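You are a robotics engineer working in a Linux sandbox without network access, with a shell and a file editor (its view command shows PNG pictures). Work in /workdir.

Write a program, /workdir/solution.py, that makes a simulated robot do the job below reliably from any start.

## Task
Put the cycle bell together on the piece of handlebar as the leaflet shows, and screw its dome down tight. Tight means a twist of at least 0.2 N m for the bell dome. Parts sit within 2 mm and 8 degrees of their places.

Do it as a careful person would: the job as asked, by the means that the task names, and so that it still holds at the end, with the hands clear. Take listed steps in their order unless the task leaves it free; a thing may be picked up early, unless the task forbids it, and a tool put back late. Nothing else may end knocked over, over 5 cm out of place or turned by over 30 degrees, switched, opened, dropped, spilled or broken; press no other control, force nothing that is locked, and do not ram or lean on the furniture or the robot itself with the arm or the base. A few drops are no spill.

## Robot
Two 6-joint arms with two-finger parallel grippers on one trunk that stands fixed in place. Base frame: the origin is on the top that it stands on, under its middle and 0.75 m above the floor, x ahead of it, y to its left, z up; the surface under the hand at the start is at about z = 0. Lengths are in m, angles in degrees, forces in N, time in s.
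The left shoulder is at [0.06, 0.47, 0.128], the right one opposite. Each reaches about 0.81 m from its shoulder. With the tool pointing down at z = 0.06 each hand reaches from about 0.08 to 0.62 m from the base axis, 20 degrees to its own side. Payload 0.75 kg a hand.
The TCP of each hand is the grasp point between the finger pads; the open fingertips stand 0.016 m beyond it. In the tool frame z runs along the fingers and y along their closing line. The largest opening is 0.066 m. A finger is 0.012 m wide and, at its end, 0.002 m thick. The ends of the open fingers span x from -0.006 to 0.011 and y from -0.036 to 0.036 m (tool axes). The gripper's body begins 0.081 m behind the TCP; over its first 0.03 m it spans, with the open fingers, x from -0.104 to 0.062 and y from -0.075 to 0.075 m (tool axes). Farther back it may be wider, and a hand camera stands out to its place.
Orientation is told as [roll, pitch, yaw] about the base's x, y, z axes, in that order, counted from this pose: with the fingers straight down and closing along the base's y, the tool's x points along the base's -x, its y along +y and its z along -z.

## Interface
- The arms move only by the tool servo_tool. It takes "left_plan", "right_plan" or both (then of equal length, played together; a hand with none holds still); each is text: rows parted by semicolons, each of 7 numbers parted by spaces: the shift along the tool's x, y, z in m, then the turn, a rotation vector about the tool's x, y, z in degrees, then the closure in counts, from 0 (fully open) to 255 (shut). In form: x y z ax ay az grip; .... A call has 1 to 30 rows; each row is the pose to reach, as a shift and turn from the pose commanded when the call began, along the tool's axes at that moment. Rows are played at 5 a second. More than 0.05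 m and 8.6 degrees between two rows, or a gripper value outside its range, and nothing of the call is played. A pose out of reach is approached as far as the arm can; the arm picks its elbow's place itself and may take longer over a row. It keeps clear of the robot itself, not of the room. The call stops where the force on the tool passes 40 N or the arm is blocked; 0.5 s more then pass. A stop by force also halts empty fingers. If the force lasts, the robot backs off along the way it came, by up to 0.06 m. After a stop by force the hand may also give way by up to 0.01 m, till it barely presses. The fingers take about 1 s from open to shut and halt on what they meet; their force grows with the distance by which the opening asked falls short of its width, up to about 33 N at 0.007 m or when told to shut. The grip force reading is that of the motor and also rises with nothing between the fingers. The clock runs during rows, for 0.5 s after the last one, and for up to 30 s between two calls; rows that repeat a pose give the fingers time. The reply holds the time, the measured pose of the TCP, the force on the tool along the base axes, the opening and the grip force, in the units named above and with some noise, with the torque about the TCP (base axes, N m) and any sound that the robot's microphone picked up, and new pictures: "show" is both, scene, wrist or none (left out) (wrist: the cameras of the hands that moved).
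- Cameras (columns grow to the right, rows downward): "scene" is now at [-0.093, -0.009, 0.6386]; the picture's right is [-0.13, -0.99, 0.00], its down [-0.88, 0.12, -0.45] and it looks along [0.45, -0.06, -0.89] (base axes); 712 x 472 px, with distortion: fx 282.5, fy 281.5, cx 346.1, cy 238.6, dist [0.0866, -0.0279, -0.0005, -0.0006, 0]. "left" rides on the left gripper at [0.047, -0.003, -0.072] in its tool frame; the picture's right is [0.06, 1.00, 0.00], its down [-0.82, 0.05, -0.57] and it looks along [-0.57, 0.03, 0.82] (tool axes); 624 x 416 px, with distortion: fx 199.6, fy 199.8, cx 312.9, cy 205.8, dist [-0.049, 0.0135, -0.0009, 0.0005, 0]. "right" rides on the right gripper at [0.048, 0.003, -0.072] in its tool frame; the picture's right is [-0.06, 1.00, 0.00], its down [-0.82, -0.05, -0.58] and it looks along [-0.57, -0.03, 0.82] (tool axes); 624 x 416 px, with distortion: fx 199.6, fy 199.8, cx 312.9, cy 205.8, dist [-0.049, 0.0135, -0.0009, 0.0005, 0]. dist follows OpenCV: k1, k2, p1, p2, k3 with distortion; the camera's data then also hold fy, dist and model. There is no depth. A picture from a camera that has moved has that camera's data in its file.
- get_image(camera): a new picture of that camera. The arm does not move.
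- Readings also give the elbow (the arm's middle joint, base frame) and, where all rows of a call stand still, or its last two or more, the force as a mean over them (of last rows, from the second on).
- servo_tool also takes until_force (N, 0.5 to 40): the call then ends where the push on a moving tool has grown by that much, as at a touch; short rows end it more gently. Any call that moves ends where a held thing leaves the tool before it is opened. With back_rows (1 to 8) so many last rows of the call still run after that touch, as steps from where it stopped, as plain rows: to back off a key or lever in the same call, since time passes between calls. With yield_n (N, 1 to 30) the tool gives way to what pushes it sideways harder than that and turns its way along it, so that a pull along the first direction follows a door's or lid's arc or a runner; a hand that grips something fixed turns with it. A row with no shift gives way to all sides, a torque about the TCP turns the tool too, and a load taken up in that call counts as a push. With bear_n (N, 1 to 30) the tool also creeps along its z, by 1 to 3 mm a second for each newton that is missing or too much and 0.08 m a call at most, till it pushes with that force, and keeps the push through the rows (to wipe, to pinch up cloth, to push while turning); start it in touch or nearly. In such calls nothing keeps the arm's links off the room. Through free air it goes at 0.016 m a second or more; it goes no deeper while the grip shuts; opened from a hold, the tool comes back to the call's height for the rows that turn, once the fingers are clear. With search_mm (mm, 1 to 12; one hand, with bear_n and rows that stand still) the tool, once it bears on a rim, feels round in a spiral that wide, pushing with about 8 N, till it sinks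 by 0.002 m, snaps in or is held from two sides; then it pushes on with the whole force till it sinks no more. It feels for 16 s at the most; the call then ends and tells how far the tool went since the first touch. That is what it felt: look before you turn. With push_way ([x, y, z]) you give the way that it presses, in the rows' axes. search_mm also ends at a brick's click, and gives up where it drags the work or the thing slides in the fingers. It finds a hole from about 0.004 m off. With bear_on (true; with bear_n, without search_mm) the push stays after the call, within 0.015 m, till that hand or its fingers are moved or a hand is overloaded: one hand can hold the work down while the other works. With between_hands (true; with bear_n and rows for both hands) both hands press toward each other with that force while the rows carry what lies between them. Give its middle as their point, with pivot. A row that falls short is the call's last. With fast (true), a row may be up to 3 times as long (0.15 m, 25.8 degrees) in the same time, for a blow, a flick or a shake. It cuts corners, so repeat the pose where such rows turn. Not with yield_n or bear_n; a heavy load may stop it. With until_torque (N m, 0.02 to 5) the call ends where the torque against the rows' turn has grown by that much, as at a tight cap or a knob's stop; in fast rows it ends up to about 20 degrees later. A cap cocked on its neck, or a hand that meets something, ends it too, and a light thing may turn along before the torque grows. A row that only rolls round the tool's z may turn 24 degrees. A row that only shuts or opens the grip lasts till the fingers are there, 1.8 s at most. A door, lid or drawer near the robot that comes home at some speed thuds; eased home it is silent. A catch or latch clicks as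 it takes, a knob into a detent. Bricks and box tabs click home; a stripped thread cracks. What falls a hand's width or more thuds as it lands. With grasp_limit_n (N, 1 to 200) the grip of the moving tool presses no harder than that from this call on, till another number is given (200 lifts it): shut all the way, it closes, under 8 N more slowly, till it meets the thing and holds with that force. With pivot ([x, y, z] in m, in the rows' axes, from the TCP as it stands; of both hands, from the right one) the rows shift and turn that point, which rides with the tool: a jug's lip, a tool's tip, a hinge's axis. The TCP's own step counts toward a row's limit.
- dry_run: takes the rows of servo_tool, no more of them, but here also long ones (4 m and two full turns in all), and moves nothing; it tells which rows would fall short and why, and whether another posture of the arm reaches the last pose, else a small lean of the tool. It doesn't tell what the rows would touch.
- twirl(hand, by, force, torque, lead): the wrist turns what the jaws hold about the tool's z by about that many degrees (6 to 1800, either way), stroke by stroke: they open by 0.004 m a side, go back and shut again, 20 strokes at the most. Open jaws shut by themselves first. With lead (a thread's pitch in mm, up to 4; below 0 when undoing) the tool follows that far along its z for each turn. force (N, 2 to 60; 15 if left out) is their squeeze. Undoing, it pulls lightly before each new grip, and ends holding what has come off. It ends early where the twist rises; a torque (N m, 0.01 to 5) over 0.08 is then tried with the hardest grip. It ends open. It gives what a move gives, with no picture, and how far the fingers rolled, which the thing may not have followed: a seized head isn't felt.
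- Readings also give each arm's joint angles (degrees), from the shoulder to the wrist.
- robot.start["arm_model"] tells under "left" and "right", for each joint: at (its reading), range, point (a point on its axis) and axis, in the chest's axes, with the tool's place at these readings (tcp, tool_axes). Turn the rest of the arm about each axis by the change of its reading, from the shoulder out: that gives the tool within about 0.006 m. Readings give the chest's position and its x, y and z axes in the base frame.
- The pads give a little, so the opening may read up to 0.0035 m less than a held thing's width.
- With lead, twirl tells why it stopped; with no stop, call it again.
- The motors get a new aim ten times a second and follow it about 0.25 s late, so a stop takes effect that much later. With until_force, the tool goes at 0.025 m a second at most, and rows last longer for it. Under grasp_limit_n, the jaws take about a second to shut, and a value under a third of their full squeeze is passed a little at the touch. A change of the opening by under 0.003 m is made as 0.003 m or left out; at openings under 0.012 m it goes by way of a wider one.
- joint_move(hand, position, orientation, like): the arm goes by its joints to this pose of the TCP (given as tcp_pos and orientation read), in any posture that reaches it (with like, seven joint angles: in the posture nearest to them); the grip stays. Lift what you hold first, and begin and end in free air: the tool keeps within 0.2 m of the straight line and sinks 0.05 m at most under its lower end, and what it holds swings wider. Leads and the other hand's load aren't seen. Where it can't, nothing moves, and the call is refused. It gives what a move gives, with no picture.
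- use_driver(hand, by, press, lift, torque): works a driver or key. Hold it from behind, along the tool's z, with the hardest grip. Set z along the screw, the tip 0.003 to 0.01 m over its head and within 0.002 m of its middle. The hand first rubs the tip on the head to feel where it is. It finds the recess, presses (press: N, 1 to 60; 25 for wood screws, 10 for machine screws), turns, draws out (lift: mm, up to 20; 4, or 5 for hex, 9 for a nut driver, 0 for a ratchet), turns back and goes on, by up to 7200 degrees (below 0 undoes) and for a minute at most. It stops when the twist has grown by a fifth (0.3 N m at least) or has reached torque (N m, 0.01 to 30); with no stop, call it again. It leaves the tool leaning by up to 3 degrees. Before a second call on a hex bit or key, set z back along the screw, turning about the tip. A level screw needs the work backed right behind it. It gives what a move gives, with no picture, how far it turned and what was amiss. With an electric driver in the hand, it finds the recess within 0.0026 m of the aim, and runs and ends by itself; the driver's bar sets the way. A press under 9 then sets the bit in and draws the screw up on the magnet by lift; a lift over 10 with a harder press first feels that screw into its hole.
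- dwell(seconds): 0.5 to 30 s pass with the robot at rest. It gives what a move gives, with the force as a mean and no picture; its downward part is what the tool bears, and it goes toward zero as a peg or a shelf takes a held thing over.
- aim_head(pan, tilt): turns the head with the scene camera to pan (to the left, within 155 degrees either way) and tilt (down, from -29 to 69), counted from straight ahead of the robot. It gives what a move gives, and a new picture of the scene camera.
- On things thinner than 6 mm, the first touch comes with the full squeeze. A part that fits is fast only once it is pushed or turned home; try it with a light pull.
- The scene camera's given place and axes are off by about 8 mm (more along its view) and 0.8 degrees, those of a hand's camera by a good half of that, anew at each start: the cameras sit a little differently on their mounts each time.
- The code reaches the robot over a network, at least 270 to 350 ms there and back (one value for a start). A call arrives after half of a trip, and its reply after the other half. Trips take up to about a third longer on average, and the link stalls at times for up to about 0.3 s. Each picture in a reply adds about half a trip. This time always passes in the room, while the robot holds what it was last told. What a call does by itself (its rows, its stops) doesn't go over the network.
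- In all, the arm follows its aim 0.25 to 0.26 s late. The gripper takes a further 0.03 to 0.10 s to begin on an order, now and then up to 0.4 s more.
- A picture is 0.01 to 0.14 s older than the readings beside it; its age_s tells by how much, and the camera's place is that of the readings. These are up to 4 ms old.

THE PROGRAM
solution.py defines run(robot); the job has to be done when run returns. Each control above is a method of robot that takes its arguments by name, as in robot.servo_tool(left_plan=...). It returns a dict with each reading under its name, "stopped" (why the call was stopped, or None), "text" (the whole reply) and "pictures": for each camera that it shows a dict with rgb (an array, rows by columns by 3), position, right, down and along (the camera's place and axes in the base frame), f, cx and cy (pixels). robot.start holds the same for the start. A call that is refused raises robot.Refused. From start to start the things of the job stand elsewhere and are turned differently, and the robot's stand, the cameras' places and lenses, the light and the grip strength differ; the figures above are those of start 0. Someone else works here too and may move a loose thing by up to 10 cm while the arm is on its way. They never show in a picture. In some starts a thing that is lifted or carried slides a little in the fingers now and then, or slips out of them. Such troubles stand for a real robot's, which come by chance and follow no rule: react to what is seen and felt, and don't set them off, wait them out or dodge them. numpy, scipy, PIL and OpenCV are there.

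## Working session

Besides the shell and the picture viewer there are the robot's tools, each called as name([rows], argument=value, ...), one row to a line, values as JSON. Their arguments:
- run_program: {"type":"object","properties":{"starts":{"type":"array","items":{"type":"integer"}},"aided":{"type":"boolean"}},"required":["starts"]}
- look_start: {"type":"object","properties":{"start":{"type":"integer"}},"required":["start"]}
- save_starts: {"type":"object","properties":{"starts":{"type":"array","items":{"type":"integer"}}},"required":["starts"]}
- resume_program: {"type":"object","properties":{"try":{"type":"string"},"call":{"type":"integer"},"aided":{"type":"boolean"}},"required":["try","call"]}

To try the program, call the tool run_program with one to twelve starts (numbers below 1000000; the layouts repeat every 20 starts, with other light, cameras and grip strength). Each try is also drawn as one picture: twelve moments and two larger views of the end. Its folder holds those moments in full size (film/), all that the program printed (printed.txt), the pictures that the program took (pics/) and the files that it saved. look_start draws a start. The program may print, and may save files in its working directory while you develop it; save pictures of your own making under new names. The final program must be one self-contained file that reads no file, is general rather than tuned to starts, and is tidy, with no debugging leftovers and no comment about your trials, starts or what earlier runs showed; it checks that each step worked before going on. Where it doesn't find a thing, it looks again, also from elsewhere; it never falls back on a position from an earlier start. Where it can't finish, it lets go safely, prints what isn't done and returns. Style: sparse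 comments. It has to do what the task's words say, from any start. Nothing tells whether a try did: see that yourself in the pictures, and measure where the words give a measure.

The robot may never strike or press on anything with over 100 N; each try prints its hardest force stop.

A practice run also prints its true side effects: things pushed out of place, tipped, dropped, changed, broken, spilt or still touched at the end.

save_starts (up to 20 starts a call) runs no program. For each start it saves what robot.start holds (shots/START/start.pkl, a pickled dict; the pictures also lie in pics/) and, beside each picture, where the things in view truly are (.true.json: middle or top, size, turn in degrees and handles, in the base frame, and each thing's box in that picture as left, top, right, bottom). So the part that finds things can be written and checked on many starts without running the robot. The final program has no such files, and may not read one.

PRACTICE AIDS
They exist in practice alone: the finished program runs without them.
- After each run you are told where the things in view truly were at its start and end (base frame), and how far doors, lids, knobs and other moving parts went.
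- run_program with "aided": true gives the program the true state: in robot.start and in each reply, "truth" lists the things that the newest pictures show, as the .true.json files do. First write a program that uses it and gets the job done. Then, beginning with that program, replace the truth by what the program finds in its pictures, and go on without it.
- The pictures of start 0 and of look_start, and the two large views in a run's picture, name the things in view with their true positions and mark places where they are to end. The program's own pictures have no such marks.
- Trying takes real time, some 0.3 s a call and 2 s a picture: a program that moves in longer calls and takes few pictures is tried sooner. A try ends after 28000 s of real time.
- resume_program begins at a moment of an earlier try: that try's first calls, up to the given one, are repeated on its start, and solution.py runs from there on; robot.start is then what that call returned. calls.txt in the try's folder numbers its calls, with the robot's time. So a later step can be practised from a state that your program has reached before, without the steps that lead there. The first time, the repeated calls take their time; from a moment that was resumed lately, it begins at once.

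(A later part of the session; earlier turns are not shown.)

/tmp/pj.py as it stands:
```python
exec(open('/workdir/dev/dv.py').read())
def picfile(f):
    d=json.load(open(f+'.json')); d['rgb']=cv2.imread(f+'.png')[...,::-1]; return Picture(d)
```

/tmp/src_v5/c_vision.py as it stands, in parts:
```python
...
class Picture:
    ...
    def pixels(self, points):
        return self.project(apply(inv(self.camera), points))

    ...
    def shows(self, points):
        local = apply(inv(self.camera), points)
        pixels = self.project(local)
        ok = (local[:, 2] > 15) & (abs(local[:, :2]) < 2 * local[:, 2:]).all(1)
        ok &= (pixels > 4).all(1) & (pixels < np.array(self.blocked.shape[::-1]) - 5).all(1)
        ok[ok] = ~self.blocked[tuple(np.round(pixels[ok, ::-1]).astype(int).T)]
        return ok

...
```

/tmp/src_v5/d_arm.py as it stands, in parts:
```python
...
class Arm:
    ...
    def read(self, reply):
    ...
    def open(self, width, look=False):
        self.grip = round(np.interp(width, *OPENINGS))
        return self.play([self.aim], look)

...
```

View /workdir/runs/039_start3107/film.png

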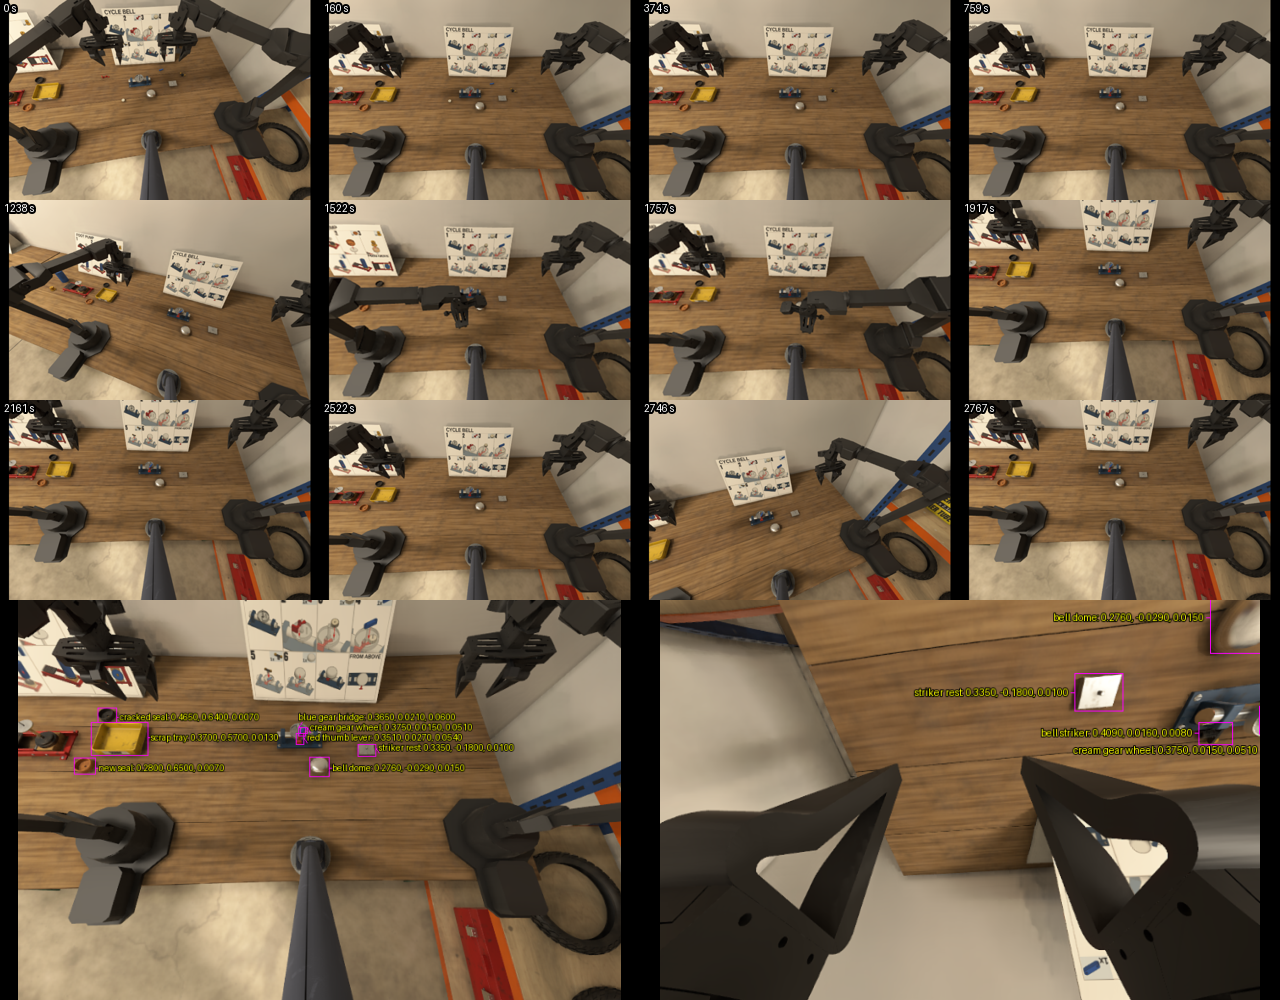

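```bash
cd /workdir; cat > /tmp/s2.py <<'E'
exec(open('/tmp/pj.py').read())
fs=sorted(f[:-4] for f in glob.glob('runs/039_start3107/pics/*.png') if 'scene' not in f and 176<=int(f.split('/')[-1][:3])<=310)
ims=[]
for f in fs:
    p=picfile(f); c=np.array([409,16,8.])
    if not p.shows(c[None])[0]: continue
    u=p.pixels(c).astype(int); x0=int(np.clip(u[0]-50,0,524)); y0=int(np.clip(u[1]-40,0,336))
    im=cv2.resize(np.clip(p.rgb[y0:y0+80,x0:x0+100]*1.3,0,255).astype('uint8'),(200,160),interpolation=cv2.INTER_CUBIC)
    cv2.putText(im,f.split('/')[-1][:5]+' %d,%d,%d'%tuple(p.camera[:3,3]-c),(2,12),0,.42,(0,255,0),1); ims.append(im)
print(len(ims)); ims=ims[:36]; ims+=[ims[0]*0]*(-len(ims)%6)
cv2.imwrite('/tmp/s2.png',np.vstack([np.hstack(ims[i:i+6]) for i in range(0,len(ims),6)])[...,::-1])
E
python3 /tmp/s2.py
```

```text
37
```

View /tmp/s2.png

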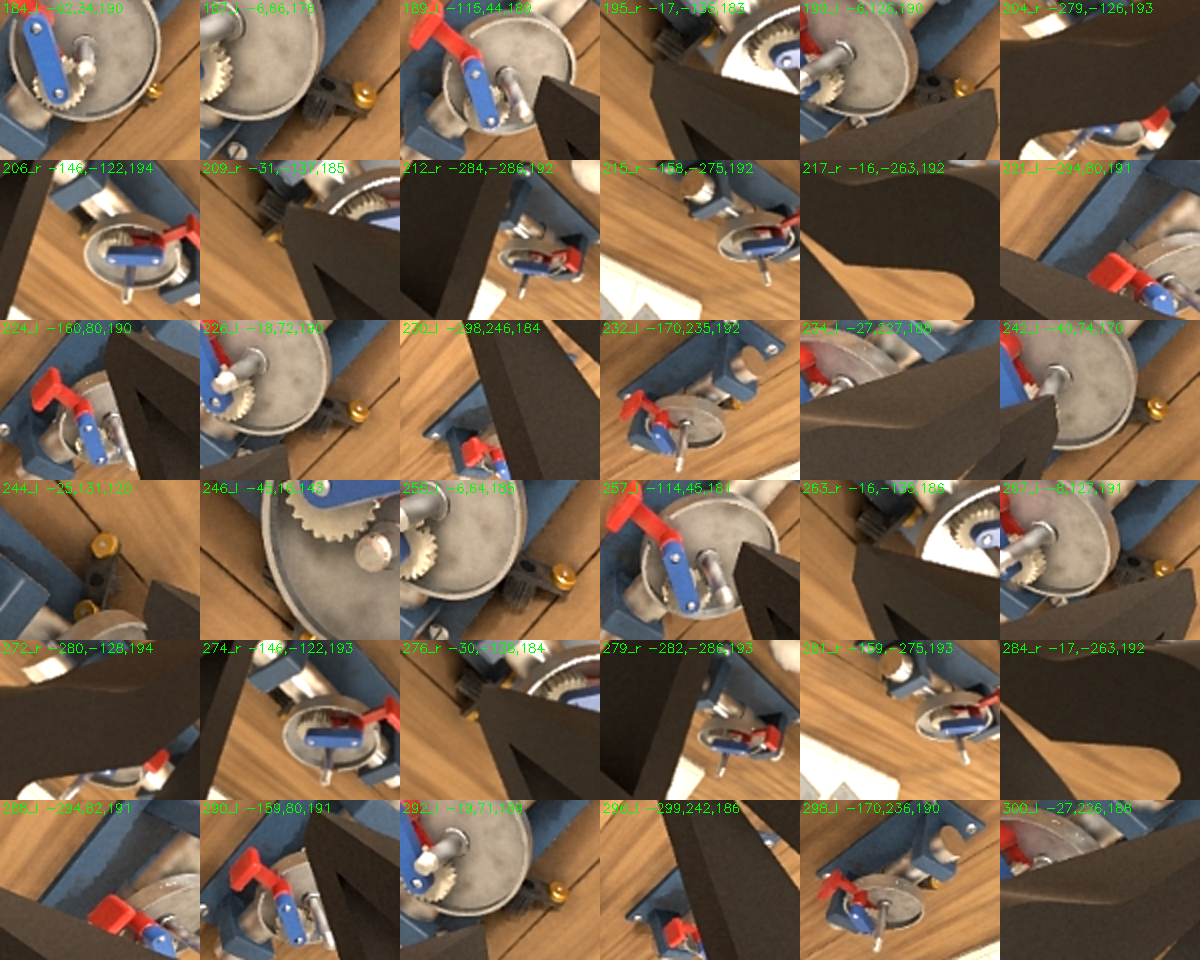

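```bash
cd /workdir; wc -l src/*; cat src/c_wfind.py
```

```text
  109 src/a_base.py
  297 src/b_shapes.py
  140 src/c_vision.py
  185 src/c_wfind.py
  197 src/d_arm.py
  188 src/e_plan.py
   50 src/f_load.py
  212 src/g_table.py
  428 src/h_job.py
 1806 total
# ---------------------------------------------------------------- finding things

CELL = 2.
GRID = np.moveaxis(np.mgrid[-80:720:CELL, -440:440:CELL], 0, -1)
# What a fallen part may lie on: its height, and its half size about the stand's middle.
SUPPORTS = (0, None), (3.8, (30, 74)), (FLOOR + 2, (30, 30))
ROBOT = [(MAST, at()), (MAST_FOOT, at()), (SHOULDER, at(60, 470)), (SHOULDER, at(60, -470))]


def ramp(v, low, high):
    return np.clip((v - low) / (high - low), 0, 1).astype(np.float32)


def cells(points):
    return np.round((points[..., 1::-1] - GRID[0, 0, ::-1]) / CELL).astype(np.int32)


def average(values, polygon, yaw=0.):
    """The mean of a map over a polygon laid on each of its cells."""
    corners = (polygon @ turn(z=yaw)[:2, :2].T)[:, ::-1] / CELL
    r = int(abs(corners).max()) + 1
    kernel = cv2.fillPoly(np.zeros((2 * r + 1, 2 * r + 1), np.float32), [np.round(corners + r).astype(np.int32)], 1)
    return cv2.filter2D(values, -1, kernel / kernel.sum(), borderType=cv2.BORDER_CONSTANT)


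class TopView:
    """A picture laid flat at the height z, as maps of how each place differs from the wood, and from an earlier picture."""

    def __init__(self, picture, z=0., earlier=None):
        self.picture, self.z, self.eye = picture, z, picture.camera[:3, 3]
        points = np.dstack([GRID, np.full(GRID.shape[:2], z)])
        self.free = picture.shows(points.reshape(-1, 3)).reshape(GRID.shape[:2])
        self.free &= np.linalg.norm(points - self.eye, axis=2) < 3 * (self.eye[2] - z)
        pixels = picture.pixels(points).astype(np.float32)
        logs = np.log(cv2.remap(picture.rgb, pixels, None, cv2.INTER_LINEAR) + 6)
        self.hide(ROBOT)
        warm = self.free & (logs[..., 0] - logs[..., 2] > .5) & (logs[..., 0] - logs[..., 1] < .6)
        logs -= np.median(logs[warm], 0) if warm.sum() > 500 else np.log([130, 98, 65])
        light, red, blue = logs.mean(2), logs[..., 0] - logs[..., 1], logs @ [-.5, -.5, 1]
        around = cv2.medianBlur(np.uint8(255 * ramp(light, -2, 2)), 41) / 255 * 4 - 2
        self.maps = {"red": ramp(red, .08, .2) * ramp(logs @ [1, -2, 1], .25, .55),
                     "blue": ramp(blue, .6, .9),
                     "vivid": ramp(blue, 1.05, 1.4),
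                     "pale": ramp(blue, .12, .28) * ramp(-blue, -.85, -.6) * ramp(light, -.6, -.2),
                     "white": ramp(blue, .12, .28) * ramp(light, 0, .4),
                     "wood": ramp(-np.hypot(red, blue), -.22, -.1),
                     "dark": ramp(around - light, .3, .8) * ramp(-red, -.15, -.03) * ramp(-blue, -.9, -.7),
                     "brass": ramp(-blue, .05, .2) * ramp(-red, -.2, -.1) * ramp(light - around, -.5, -.1)}
        if earlier is not None:
            change = abs(cv2.GaussianBlur(picture.rgb - earlier.rgb, (0, 0), 1)).max(2)
            self.maps["changed"] = ramp(cv2.remap(change, pixels, None, cv2.INTER_LINEAR), 8, 25)

    def hide(self, things, margin=3):
        mask = np.zeros(self.free.shape, np.uint8)
        for shape, pose in things:
            for _, _, corners in shape.solids:
                view = apply(pose, corners) - self.eye
                shadow = self.eye + view * np.minimum((self.z - self.eye[2]) / np.minimum(view[:, 2:], -1e-3), 8)
                hull = cv2.convexHull(cells(shadow))
                cv2.polylines(cv2.fillConvexPoly(mask, hull, 1), [hull], True, 1, margin)
        self.free &= mask == 0

    def __getitem__(self, colour):
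        return self.maps[colour] * self.free

    def peaks(self, score, least, apart, most):
        score, found = score * self.free, []
        while len(found) < most and score.max() > least:
            found.append((GRID[np.unravel_index(score.argmax(), score.shape)], score.max()))
            score[np.linalg.norm(GRID - found[-1][0], axis=2) < apart] = 0
        return found

    def leaflet(self):
        """The leaflet's front edge: a long white band with wood before it."""
        found, band = [], np.array([[2, -240], [16, -195], [16, 195], [2, 240.]])
        for yaw in range(-30, 31, 2):
            white = average(self["white"], band, yaw)
            wood = average(self["wood"], box(-40, -4, -210, 210), yaw)
            score = white - average(self["white"], box(-16, -2, -210, 210), yaw) + white * wood
            found += [(value, at(*spot, 0, yaw)) for spot, value in self.peaks(score, .8, 0, 1)]
        return max(found, key=lambda f: f[0])[1] if found else None

    def stand(self):
        fits = []
        for spot, _ in self.peaks(average(self["blue"], box(-28, 28, -72, 72)), .15, 80, 2):
            fits.append(search(self.picture, STAND, [at(*spot, 0, yaw) for yaw in range(-40, 41, 5)], 36))
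        return max(fits, key=lambda f: f.quality, default=None)

    def spots(self, part, fallen=False):
        """Places where the colours suit a part, with how well they do."""
        score = average(self[part.colour], circle(part.radius))
        if part is STRIKER:
            dark = average(self["dark"], circle(10))
            score = 4 * np.sqrt(abs(score * dark)) * average(self["wood"], circle(40))
            if fallen:
                score = np.maximum(score, dark - average(self["dark"], circle(28)))
        elif part is BRIDGE and fallen:
            score = np.maximum(average(self["vivid"], circle(8)), score - average(self["blue"], circle(20)))
        elif part.colour == "pale":
            score = 1.8 * (score - average(self["pale"], circle(part.radius * 1.5)))
        elif part is LEVER:
            score = 2 * score
        if fallen and "changed" in self.maps:
            blob = average(self["changed"], circle(part.radius / 2 + 4)) - average(self["changed"], circle(2 * part.radius + 15))
            score = np.maximum(.4 * np.minimum(score, 1), 1.5 * blob)
        return self.peaks(score, .1, 1.5 * part.radius + 10, 4 + 2 * fallen)

    def fits(self, part, others, stand=None, known=None):
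        """A part fitted at each place that has its colours and at its known pose, with a mark for how likely it is there.
        With the stand's pose given, the part is one that fell: it may lie tipped, or on the stand."""
        found, spots = [], self.spots(part, stand is not None)
        if known is not None and self.picture.shows(part.centre(known)[None])[0]:
            spots.append((self.picture.ground(self.picture.pixels(part.centre(known)), self.z)[0, :2], .5))
        for spot, colour in spots:
            fits = lying(self.picture, part, np.r_[spot, self.z], others, stand)
            fit = max(fits, key=evidence)
            found.append((fit.quality * min(1, colour / .7) * min(1, fit.seen / 35), part, fit))
        return found


def evidence(fit):
    return fit.seen * (fit.quality - .2)


def level_axes(shape, pose):
    return frame(None, apply(pose, shape.middle))


def search(picture, shape, guesses, spread, others=()):
    """The best fit of a shape that lies within spread of one of a series of turned guesses."""
    distance = np.linalg.norm(apply(guesses[0], shape.middle) - picture.camera[:3, 3])
    reach = int(np.clip(spread * picture.focal[0] / distance, 3, 30))
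    starts, scores = zip(*[picture.lined_up(shape, guess, reach, others) for guess in guesses])
    scores = np.array(scores)
    # Each peak over the turns gets its chance, and so do the turns next to the highest.
    peaks = scores + .1 * (scores >= np.maximum(np.roll(scores, 1), np.roll(scores, -1)))
    fits = [picture.fit(shape, starts[k], (15, 15, .3, .1, .1, 10), (3, 2, 2, 2), others, axes=level_axes(shape, starts[k]))
            for k in np.argsort(-peaks)[:5]]
    return max(fits, key=lambda f: f.quality)


def lying(picture, part, point, others, stand=None):
    """Fits of a part that is seen toward a point: upright on the table or, given the stand, in each way that it may lie."""
    fits = []
    for level, reach in SUPPORTS if stand is not None else SUPPORTS[:1]:
        for rest in part.rests if stand is not None else part.rests[:1]:
            spot = picture.ground(picture.pixels(point), level + part.centre(rest)[2])[0]
            if reach is None or (abs(apply(inv(stand), spot)[:2]) < reach).all():
                guesses = [at(*spot[:2], level) @ pose for pose in part.headings(rest, 8)]
                fits.append(search(picture, part.shape, guesses, 16, others))
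    return fits


def identify(pictures, part, points, others, stand):
    """The pose of a fallen part near one of the points that suits the pictures best: flat or, if much likelier, leaning."""
    found = []
    for k, point in product(range(len(pictures)), points):
        for start in lying(pictures[k], part, point, others, stand):
            for sigma, trust in (((3, 3, 1, .5, .5, 5), 1.), ((3, 3, 4, 15, 15, 8), .8)):
                pose, spread, fits = start.pose, np.diag(np.square(sigma)), []
                for picture in pictures[k:] + pictures[:k]:
                    fits.append(picture.fit(part.shape, pose, spread, (5, 4, 3, 2, 2), others, axes=level_axes(part.shape, pose)))
                    pose = fits[-1].pose
                    spread = np.linalg.inv(np.linalg.inv(spread) + fits[-1].information) + np.eye(6)
                found.append((trust * sum(map(evidence, fits)), min(f.quality for f in fits), pose))
    return max(found, key=lambda f: f[0])[1:]


def survey(picture, parts, leaflet, others, fallen, stand, earlier, known):
    """Where a picture shows the parts: marks and poses for each, the likeliest first."""
    view = TopView(picture, 6., earlier)
    view.hide([(LEAFLET, leaflet)])
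    fits = [f for part in parts if part in fallen for f in view.fits(part, others, stand)]
    view.hide(others)
    fits += [f for part in parts if part not in fallen for f in view.fits(part, others, known=known.get(part))]
    found, taken = {part: [] for part in parts}, []
    for mark, part, fit in sorted(fits, key=lambda f: -f[0]):
        middle = part.centre(fit.pose)
        if mark > .15 and all(np.linalg.norm(middle - place) > .8 * max(radius, part.radius) for place, radius in taken):
            if not found[part]:
                taken.append((middle, part.radius))
            found[part].append((mark, fit.pose))
    return found
```

```bash
cd /workdir; cat src/g_table.py; cat src/e_plan.py
```

```text
# ---------------------------------------------------------------- knowing the table and moving over it

HEAD_AIMS = (0, 58), (-20, 50), (20, 50), (0, 68)
SPINS = 0, 90, -90, 180, 45, -45, 135, -135


class Table:
    def __init__(self, robot):
        self.robot = robot
        self.arms = [Arm(robot, hand) for hand in SIDE]
        self.stand = self.leaflet = self.overview = None
        self.scene_shift = np.zeros(3)
        # Loose things have places in the base frame, seated ones in the stand's.
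        self.places, self.seated = {}, {}
        self.fallen, self.misleading = set(), []

    def stand_for(self, arm):
        return self.stand if arm is None or arm.stand is None else arm.stand

    def fixtures(self, stand, but=None):
        return [(STAND, stand)] + [(part.shape, stand @ pose) for part, pose in self.seated.items() if part is not but]

    def obstacles(self, arm, but=None, near=7):
        return ([Thing(*thing, near) for thing in self.fixtures(self.stand_for(arm), but)]
                + [Thing(shape, pose, 39 if shape is MAST else 15) for shape, pose in ROBOT] + [Thing(LEAFLET, self.leaflet, 25)]
                + [Thing(part.shape, pose, max(near, 8)) for part, pose in self.places.items() if part is not but])

    def nearest_arm(self, point):
        return min(self.arms, key=lambda arm: np.linalg.norm(point - shoulder(arm.hand)) + 60 * (arm.stand is None))

    # ------------------------------------------------------------ moving

    def travel(self, arm, target, load=None, look=True):
        points = load.points() if load else gripper_points(round(arm.width))
        if not arm.follow(route(arm, target, points, self.obstacles(arm)), look):
            raise Trouble("the %s hand was stopped on its way" % arm.hand)

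    def park(self, arm):
        home = at(345, 370 * SIDE[arm.hand], 225) @ DOWN
        if self.stand is None:
            arm.move(home, 35)
        elif gap(arm.tool, home) > 40:
            self.travel(arm, home, look=False)

    def viewpoints(self, arm, point, distance, spins=SPINS, clear=True):
        """Poses from which the tool points at a point, the most upright first."""
        things = self.obstacles(arm, near=16)
        for lean, spin in product((0, 10, -10, 20, -20, 30, -30, 40, 50), spins):
            pose = at(*point, arm.heading(point)) @ frame(turn(y=-lean)) @ at(0, 0, distance + abs(lean) / 2, spin) @ DOWN
            ends = apply(inv(self.stand_for(arm)), [(pose @ arm.mount)[:3, 3], point])
            if strain(arm, pose, raised(pose, 10)) < 1 and crowding(apply(pose, gripper_points(66)), things) < 1:
                if not (clear and STAND.hides(ends[0], ends[1:], shrink=1.)[0]):
                    yield pose

    def look_at(self, arm, point, distances, spins=SPINS, clear=True):
        """A picture from the first viewpoint that can be reached, if any."""
        view = next((view for distance in distances for view in self.viewpoints(arm, point, distance, spins, clear)), None)
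        if view is not None:
            self.travel(arm, view)
            return arm.picture()

    def take_turn(self, arm):
        """Parks the other arm; on its first turn, an arm learns its own errors from views of the stand."""
        other = self.arms[arm is self.arms[0]]
        self.park(other)
        if len(arm.sightings) >= 3:
            return
        if arm.stand is None:
            self.park(arm)
            arm.calibrate_mount()
        for distance, spin in ((125, 0), (95, 70), (95, -70), (90, 0), (110, 35), (110, -35), (140, 0)):
            guess = self.stand_for(arm)
            picture = self.look_at(arm, guess[:3, 3] + [0, 0, 40], [distance], [spin], False) if len(arm.sightings) < 4 else None
            if picture is None:
                continue
            start = search(picture, STAND, [guess @ at(yaw=yaw) for yaw in (-6, -3, 0, 3, 6)], 36, self.fixtures(guess)[1:]).pose
            fit = picture.fit(STAND, guess, (15, 15, 10, 4, 4, 4), (8, 6, 4, 3, 2, 2), self.fixtures(start)[1:], start)
            note("  calib", arm.hand, untwist(inv(guess) @ fit.pose), fit.quality, fit.seen)
            if fit.quality > .45:
                arm.learn(picture, fit, other.stand)
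                shift = arm.stand[:3, 3] - self.stand[:3, 3]
                self.scene_shift += shift
                self.stand, self.leaflet = at(*shift) @ self.stand, at(*shift) @ self.leaflet
                self.places = {part: at(*shift) @ pose for part, pose in self.places.items()}
        if len(arm.sightings) < 3:
            raise Trouble("the %s camera does not show the stand" % arm.hand)
        note("  stand", arm.stand[:2, 3], yaw_of(arm.stand), "offsets", arm.offsets, "base", arm.base[:2, 3])

    # ------------------------------------------------------------ looking

    def scene(self, aim):
        picture = Picture(self.robot.aim_head(pan=aim[0], tilt=aim[1])["pictures"]["scene"])
        picture.camera[:3, 3] += self.scene_shift
        return picture

    def find_stand(self):
        for arm in self.arms:
            self.park(arm)
        for aim in HEAD_AIMS:
            view = TopView(self.scene(aim))
            self.leaflet = view.leaflet()
            if self.leaflet is not None:
                view.hide([(LEAFLET, self.leaflet)], 7)
                fit = view.stand()
                if fit is not None and fit.quality > .4:
                    self.stand = at(*fit.pose[:2, 3], 0, yaw_of(fit.pose))
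                    return
        raise Trouble("the stand and the leaflet were not found")

    def note_places(self, picture, arm=None, sought=None, earlier=None):
        """Takes the places of the loose things from a picture; tells whether it shows the one sought."""
        stand, shown = self.stand_for(arm), []
        loose = [part for part in (*PARTS, REST) if part not in self.seated]
        known = {} if arm is None else {sought: self.places.get(sought)}
        for part, found in survey(picture, loose, self.leaflet, self.fixtures(stand), self.fallen, stand, earlier, known).items():
            for mark, pose in found:
                moved = gap(pose, self.places[part]) if part in self.places else np.inf
                least = .17 if arm is None or moved < 30 else .25 if part is sought else .5
                if part in self.fallen:
                    least = max(least, .26 if arm is None else .35 if gap(pose, picture.camera) < 220 else .7)
                ruled_out = [place for other, by, place in self.misleading if other is part and (arm is None or by is not None)]
                if mark > least and all(gap(pose, place) >= 15 for place in ruled_out):
                    note("  sees", part.name, mark, pose[:3, 3], yaw_of(pose), tilt_of(pose), "moved", moved) if moved > 3 or part is sought else None
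                    self.places[part] = pose
                    shown.append(part)
                    break
        return sought in shown

    def scan(self, part, aim=HEAD_AIMS[0]):
        """Looks with the head's camera; a fallen part shows by what has changed since it was taken."""
        for arm in self.arms:
            self.park(arm)
        picture, usual = self.scene(aim), aim == HEAD_AIMS[0]
        if usual and part not in self.fallen:
            self.overview = picture
        leaflet = TopView(picture).leaflet()
        self.leaflet = self.leaflet if leaflet is None else leaflet
        return self.note_places(picture, sought=part, earlier=self.overview if usual and picture is not self.overview else None)

    def glance(self, part, x, y):
        point = np.array([x, y, 0])
        arm = self.nearest_arm(point)
        self.take_turn(arm)
        arm.open(WIDE)
        picture = self.look_at(arm, point, (125, 160), clear=False)
        return picture is not None and self.note_places(picture, arm, part)

    def seek(self, part, near=None):
        """Looks for a part with the head's camera, then with the hands': where it fell, about the stand and all over."""
        if self.scan(part) or part in self.places:
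            return
        spots = [] if near is None else [near[:2]]
        spots += [apply(self.stand, (x, y, 0))[:2] for x, y in ((90, 0), (-50, 0), (70, -90), (70, 90))]
        spots += [(x, y) for y in (-60, -220, 60, 220) for x in (130, 280, 430)]
        if not any(self.glance(part, *spot) for spot in spots) and not any(self.scan(part, aim) for aim in HEAD_AIMS[1:]):
            self.fallen.add(part)
            self.misleading = []
            raise Trouble("the %s was not found" % part.name)

    def examine(self, part):
        """Finds how a part lies, from above and then from close views on two sides."""
        arm = self.nearest_arm(part.centre(self.places[part]))
        self.take_turn(arm)
        arm.open(WIDE)
        place, others, quality = self.places[part], self.fixtures(arm.stand), 0.
        picture = self.look_at(arm, part.centre(place), (100, 130))
        if picture is not None:
            self.note_places(picture, arm)
            quality, pose = identify([picture], part, [part.centre(place), part.centre(self.places[part])], others, arm.stand)
            note("  first look", quality, pose[:3, 3], yaw_of(pose), tilt_of(pose), part.lowest(pose))
        least = .3 if quality > .45 else .4
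        if quality > .25:
            self.places[part], point, pictures, sides = pose, part.centre(pose), [], []
            for view in (view for distance in (50, 75, 100) for view in self.viewpoints(arm, point, distance)):
                side = unit((view @ arm.mount)[:3, 3] - point)
                if len(sides) < 2 and all(side @ other < .88 for other in sides):
                    self.travel(arm, view)
                    pictures.append(arm.picture())
                    sides.append(side)
            quality, pose = identify(pictures or [picture], part, [point], others, arm.stand)
            note("  examined", len(pictures), quality, pose[:3, 3], yaw_of(pose), tilt_of(pose), part.lowest(pose))
        if quality < least:
            self.misleading.append((part, None if picture is None else arm, place))
            del self.places[part]
            raise Trouble("the %s is not where it was seen" % part.name)
        self.places[part] = pose

    def sight(self, arm, load=None):
        """The stand's pose as the hand's camera sees it now."""
        others = self.fixtures(arm.stand)[1:] + ([(load.part.shape, load.pose)] if load else [])
        picture = arm.picture()
        fit = picture.fit(STAND, arm.stand, (1, 1, 1, .3, .3, .3), (4, 3, 2, 2), others)
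        if fit.quality < .55:
            start = picture.lined_up(STAND, arm.stand, 14, others)[0]
            wider = picture.fit(STAND, arm.stand, (4, 4, 3, 1, 1, 1), (6, 4, 3, 2, 2), others, start)
            fit = max(fit, wider, key=lambda f: f.quality)
        note("   sight", untwist(inv(arm.stand) @ fit.pose), fit.quality, fit.seen)
        if fit.quality < .3:
            raise Trouble("the stand is not where it was")
        return fit.pose

    def refit(self, arm, part, pose, reach):
        picture, others = arm.picture(), self.fixtures(arm.stand)
        start = picture.lined_up(part.shape, pose, reach, others)[0]
        tilt = .3 if tilt_of(pose) < 1 else 2
        fit = picture.fit(part.shape, pose, (3, 3, 1.3, tilt, tilt, 5), (4, 3, 2, 2), others, start, level_axes(part.shape, pose))
        note("  refit", (fit.pose - pose)[:3, 3], wrap(yaw_of(fit.pose) - yaw_of(pose)), fit.quality, "at", fit.pose[:3, 3])
        if fit.quality < .3:
            raise Trouble("the %s has moved" % part.name)
        return fit.pose


# ---------------------------------------------------------------- planning

NO_WAY = 100.
# How much wider than a part the fingers are opened to take it, and to let it go.
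SPARES, SPARE_TO_LET_GO = (14, 8), 5

Thing = namedtuple("Thing", "shape pose margin")
# A hold on a part at a pose: what it costs, the tool's pose and the opening.
Option = namedtuple("Option", "cost pose tool opening")
Way = namedtuple("Way", "cost arm hold start end")
NOWHERE = Way(NO_WAY, None, None, None, None)


class Hold:
    """The tool's pose on a part, leaning about the line on which the fingers close."""

    def __init__(self, grip, lean):
        self.grip, self.lean = grip, lean
        self.pose = at(*grip[:4]) @ frame(turn(x=grip.roll) @ turn(y=lean)) @ at(z=-grip.bite) @ DOWN @ frame(None, -TIP)
        sight = unit(apply(self.pose, nominal_mount("left")[:3, 3]) - grip[:3])
        # To line a part up over its pin the camera has to look down on it.
        self.blindness = max(0, np.degrees(np.arccos(sight[2])) - 42) / 4
        self.mounts = abs(lean) <= 36 and not grip.handle
        self.failures = 0


@lru_cache(None)
def holds_on(part):
    holds = [Hold(grip, lean) for grip in part.grips for lean in range(-180, 180, 12)]
    return [hold for hold in holds if part.shape.distance(apply(hold.pose, gripper_points(hold.grip.width + 3))) > 0]


def crowding(points, things):
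    """A cost for how near the points come to things."""
    cost = 0.
    for shape, pose, margin in things:
        floor = np.clip(0, margin - 25, margin - 2)
        distance = shape.distance(apply(inv(pose), points))
        weight = 25 if shape is LEAFLET else 10
        cost += NO_WAY if distance < floor else weight * (max(0, margin - distance) / (margin - floor)) ** 2
    return cost


def room_for(arm, q):
    """How far the joints are from their limits, or the wrist from the mast."""
    x, y, z = backed(arm.pose(q), HAND)[:3, 3]
    return min(slack(q), np.hypot(x + .3 * z, y) / 2 - 50)


def strain(arm, *poses):
    room = min(room_for(arm, arm.solve(pose)) for pose in poses)
    return NO_WAY if room < 2 else max(0, 10 - room) / 8


def clearance(tool, points):
    """How far points in the tool's frame may sink toward the table, which the gripper's body is not to touch."""
    return (apply(tool, points)[:, 2] - (points[:, 2] < -60) * (3 if tool[2, 2] < -.5 else 8)).min()


def option(arm, hold, pose, things, spares, rise, falls=False):
    """What it takes to hold a part at a pose; the tool is raised where it would meet the table, and far if the part may fall."""
    most_lean, most_lift = (85, 45) if falls else (56, 4)
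    tool = pose @ hold.pose
    lean, slant = np.degrees([np.arccos(np.clip(-tool[2, 2], -1, 1)), np.arcsin(min(1, abs(tool[2, 1])))])
    cost = NO_WAY if lean > most_lean or slant > 30 else strain(arm, tool, raised(tool, rise))
    best = Option(NO_WAY, pose, tool, 0)
    for k, spare in enumerate(spares if cost < NO_WAY else ()):
        opening = min(hold.grip.width + spare, WIDE)
        local = gripper_points(round(opening), round(hold.grip.width - 1))
        lift = max(0, .3 - clearance(tool, local))
        crowded = crowding(apply(raised(tool, lift), local), things) if lift < most_lift else NO_WAY
        total = cost + crowded + k + lift / 2 + lean / 24 + (slant / 15) ** 2 + abs(arm.solve(tool)[5]) / 500
        best = min(best, Option(total, pose, raised(tool, lift), opening), key=lambda o: o.cost)
        if crowded < 1:
            break
    return best


def options(arm, part, pose, things, holds, spares=SPARES, rise=20):
    """For each hold that is possible, its best option among the poses that look the same."""
    found = {}
    for hold in holds:
        best = min((option(arm, hold, pose @ twin, things, spares, rise) for twin in part.twins), key=lambda o: o.cost)
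        if best.cost < NO_WAY:
            found[hold] = best._replace(cost=best.cost + hold.grip.cost + hold.failures)
    return found


def best_way(arm, starts, ends):
    ways = [Way(starts[hold].cost + ends[hold].cost, arm, hold, starts[hold], ends[hold]) for hold in starts if hold in ends]
    return cheapest(ways)


def cheapest(ways):
    return min(ways, key=lambda way: way.cost, default=NOWHERE)


def shortlist(found, part, pose, count=8):
    """The cheapest of the holds in found that come from above when the part is at pose."""
    tips = {hold: min(abs(tipping(pose @ twin @ hold.pose)) for twin in part.twins) for hold in found}
    upright = [hold for hold in found if tips[hold] < (13 if part is DOME else 7)]
    return sorted(upright, key=lambda hold: found[hold].cost + hold.grip.cost)[:count]


def turns_to_stand(pose):
    """How many times a part has to be set down before it is upright."""
    return int(tilt_of(pose) > 20) + int(tilt_of(pose) > 125)


def tipping(tool, part=None):
    """How far a tool has to turn about its closing line not to lean too far over the table; inf if a part would not
    settle from there. The dome settles from a steep tilt, so a nearly level hand can let it fall upright."""
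    most_lean, most_tipped = (82, 55) if part is DOME else (44, 25)
    lean = np.degrees(np.arctan2(tool[2, 0], -tool[2, 2]))
    tip = np.clip(lean, -most_lean, 36) - lean
    return tip if abs(tool[2, 1]) < .3 and abs(tip) < most_tipped else np.inf


def laying_down(arm, part, pose, things, starts):
    """Options to lay a part down with the likeliest of the holds in starts; let go a little tipped, it settles by itself."""
    ways, found = [], {}
    for hold, twin in product(starts, part.twins):
        tool = pose @ twin @ hold.pose
        tip = tipping(tool, part)
        if tip < np.inf:
            ways.append((abs(tip) / 3 + hold.grip.cost + hold.failures, hold, tool @ frame(turn(y=tip)) @ inv(hold.pose)))
    likeliest = list(dict.fromkeys(hold for _, hold, _ in sorted(ways, key=lambda way: way[0] + starts[way[1]].cost)))[:8]
    for extra, hold, tipped in ways:
        if hold in likeliest:
            end = option(arm, hold, raised(tipped, -part.lowest(tipped)), things, SPARES, 20, part is DOME)
            if end.cost < NO_WAY and (hold not in found or end.cost + extra < found[hold].cost):
                found[hold] = end._replace(cost=end.cost + extra)
    return found


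@lru_cache(None)
def righting_holds(part, turns):
    """The holds in which a part can be laid down so that it needs fewer turns, with a guess at their cost."""
    poses = [rest @ twin for rest in part.rests if turns_to_stand(rest) < turns for twin in part.twins]
    tips = {hold: min(abs(tipping(pose @ hold.pose, part)) for pose in poses) for hold in holds_on(part)}
    return {hold: Option(15 * turns + tip / 3, None, None, 0) for hold, tip in tips.items() if tip < np.inf}


def route(arm, target, points, things):
    """Joint angles on a way to the target that keeps the points (in the tool's frame) clear of things."""
    def risk(path, near, floor):
        worst = 0.
        for q in path:
            swept = apply(arm.pose(q), points)
            worst = max(worst, crowding(swept, near) + max(0, floor - swept[:, 2].min()) + NO_WAY * (room_for(arm, q) < -3))
        return worst

    def way_up(end, height):
        lowest = apply(end, points)[:, 2].min()
        # On the way up a thing may be as near as it is at the start.
        near = [Thing(shape, pose, min(margin, shape.distance(apply(inv(pose) @ end, points)) - 1))
                for shape, pose, margin in things]
        rise, ways = max(0, height - lowest), []
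        for k, pose in enumerate((raised(end, rise), backed(end, rise / max(.5, -end[2, 2])))):
            for pull in (0, 50, 120):
                high = arm.within_reach(pose, pull)
                cost = risk(arm.line(end, high, 8), near, min(lowest - 1, 10)) + risk([arm.solve(high)], wide, 0) / 2
                ways.append((cost + pull / 100 + k / 10, high))
                if cost < .1 and len(ways) == 1:
                    return ways[0]
        return min(ways, key=lambda way: way[0])

    wide = [thing._replace(margin=min(thing.margin + 14, 39)) for thing in things]
    best = np.inf, None
    for height in (20, 45, 70, 100, 125, 160):
        if height / 200 > best[0]:
            break
        (up, a), (down, b) = way_up(arm.tool, height), way_up(target, height)
        qa, qb = arm.solve(a), arm.solve(b)
        straight = np.linspace(qa, qb, int(max(abs(qb - qa).max() / 7, gap(a, b) / 20)) + 2)
        # The way across may bow toward the shoulder.
        for pull in (0, 60, 120):
            cost = height / 200 + up + down + pull / 60
            if cost < best[0]:
                bow = pull * np.sin(np.linspace(0, np.pi, len(straight)))
                across = [arm.solve(arm.within_reach(arm.pose(q), by)) if by > 1 else q for q, by in zip(straight, bow)]
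                path = arm.line(arm.tool, a, 15) + across + [qb] + arm.line(b, target, 12)
                best = min(best, (cost + risk(across, wide, 15), path), key=lambda b: b[0])
    if best[0] >= NO_WAY:
        raise Trouble("the %s hand has no clear way" % arm.hand)
    return best[1]
```

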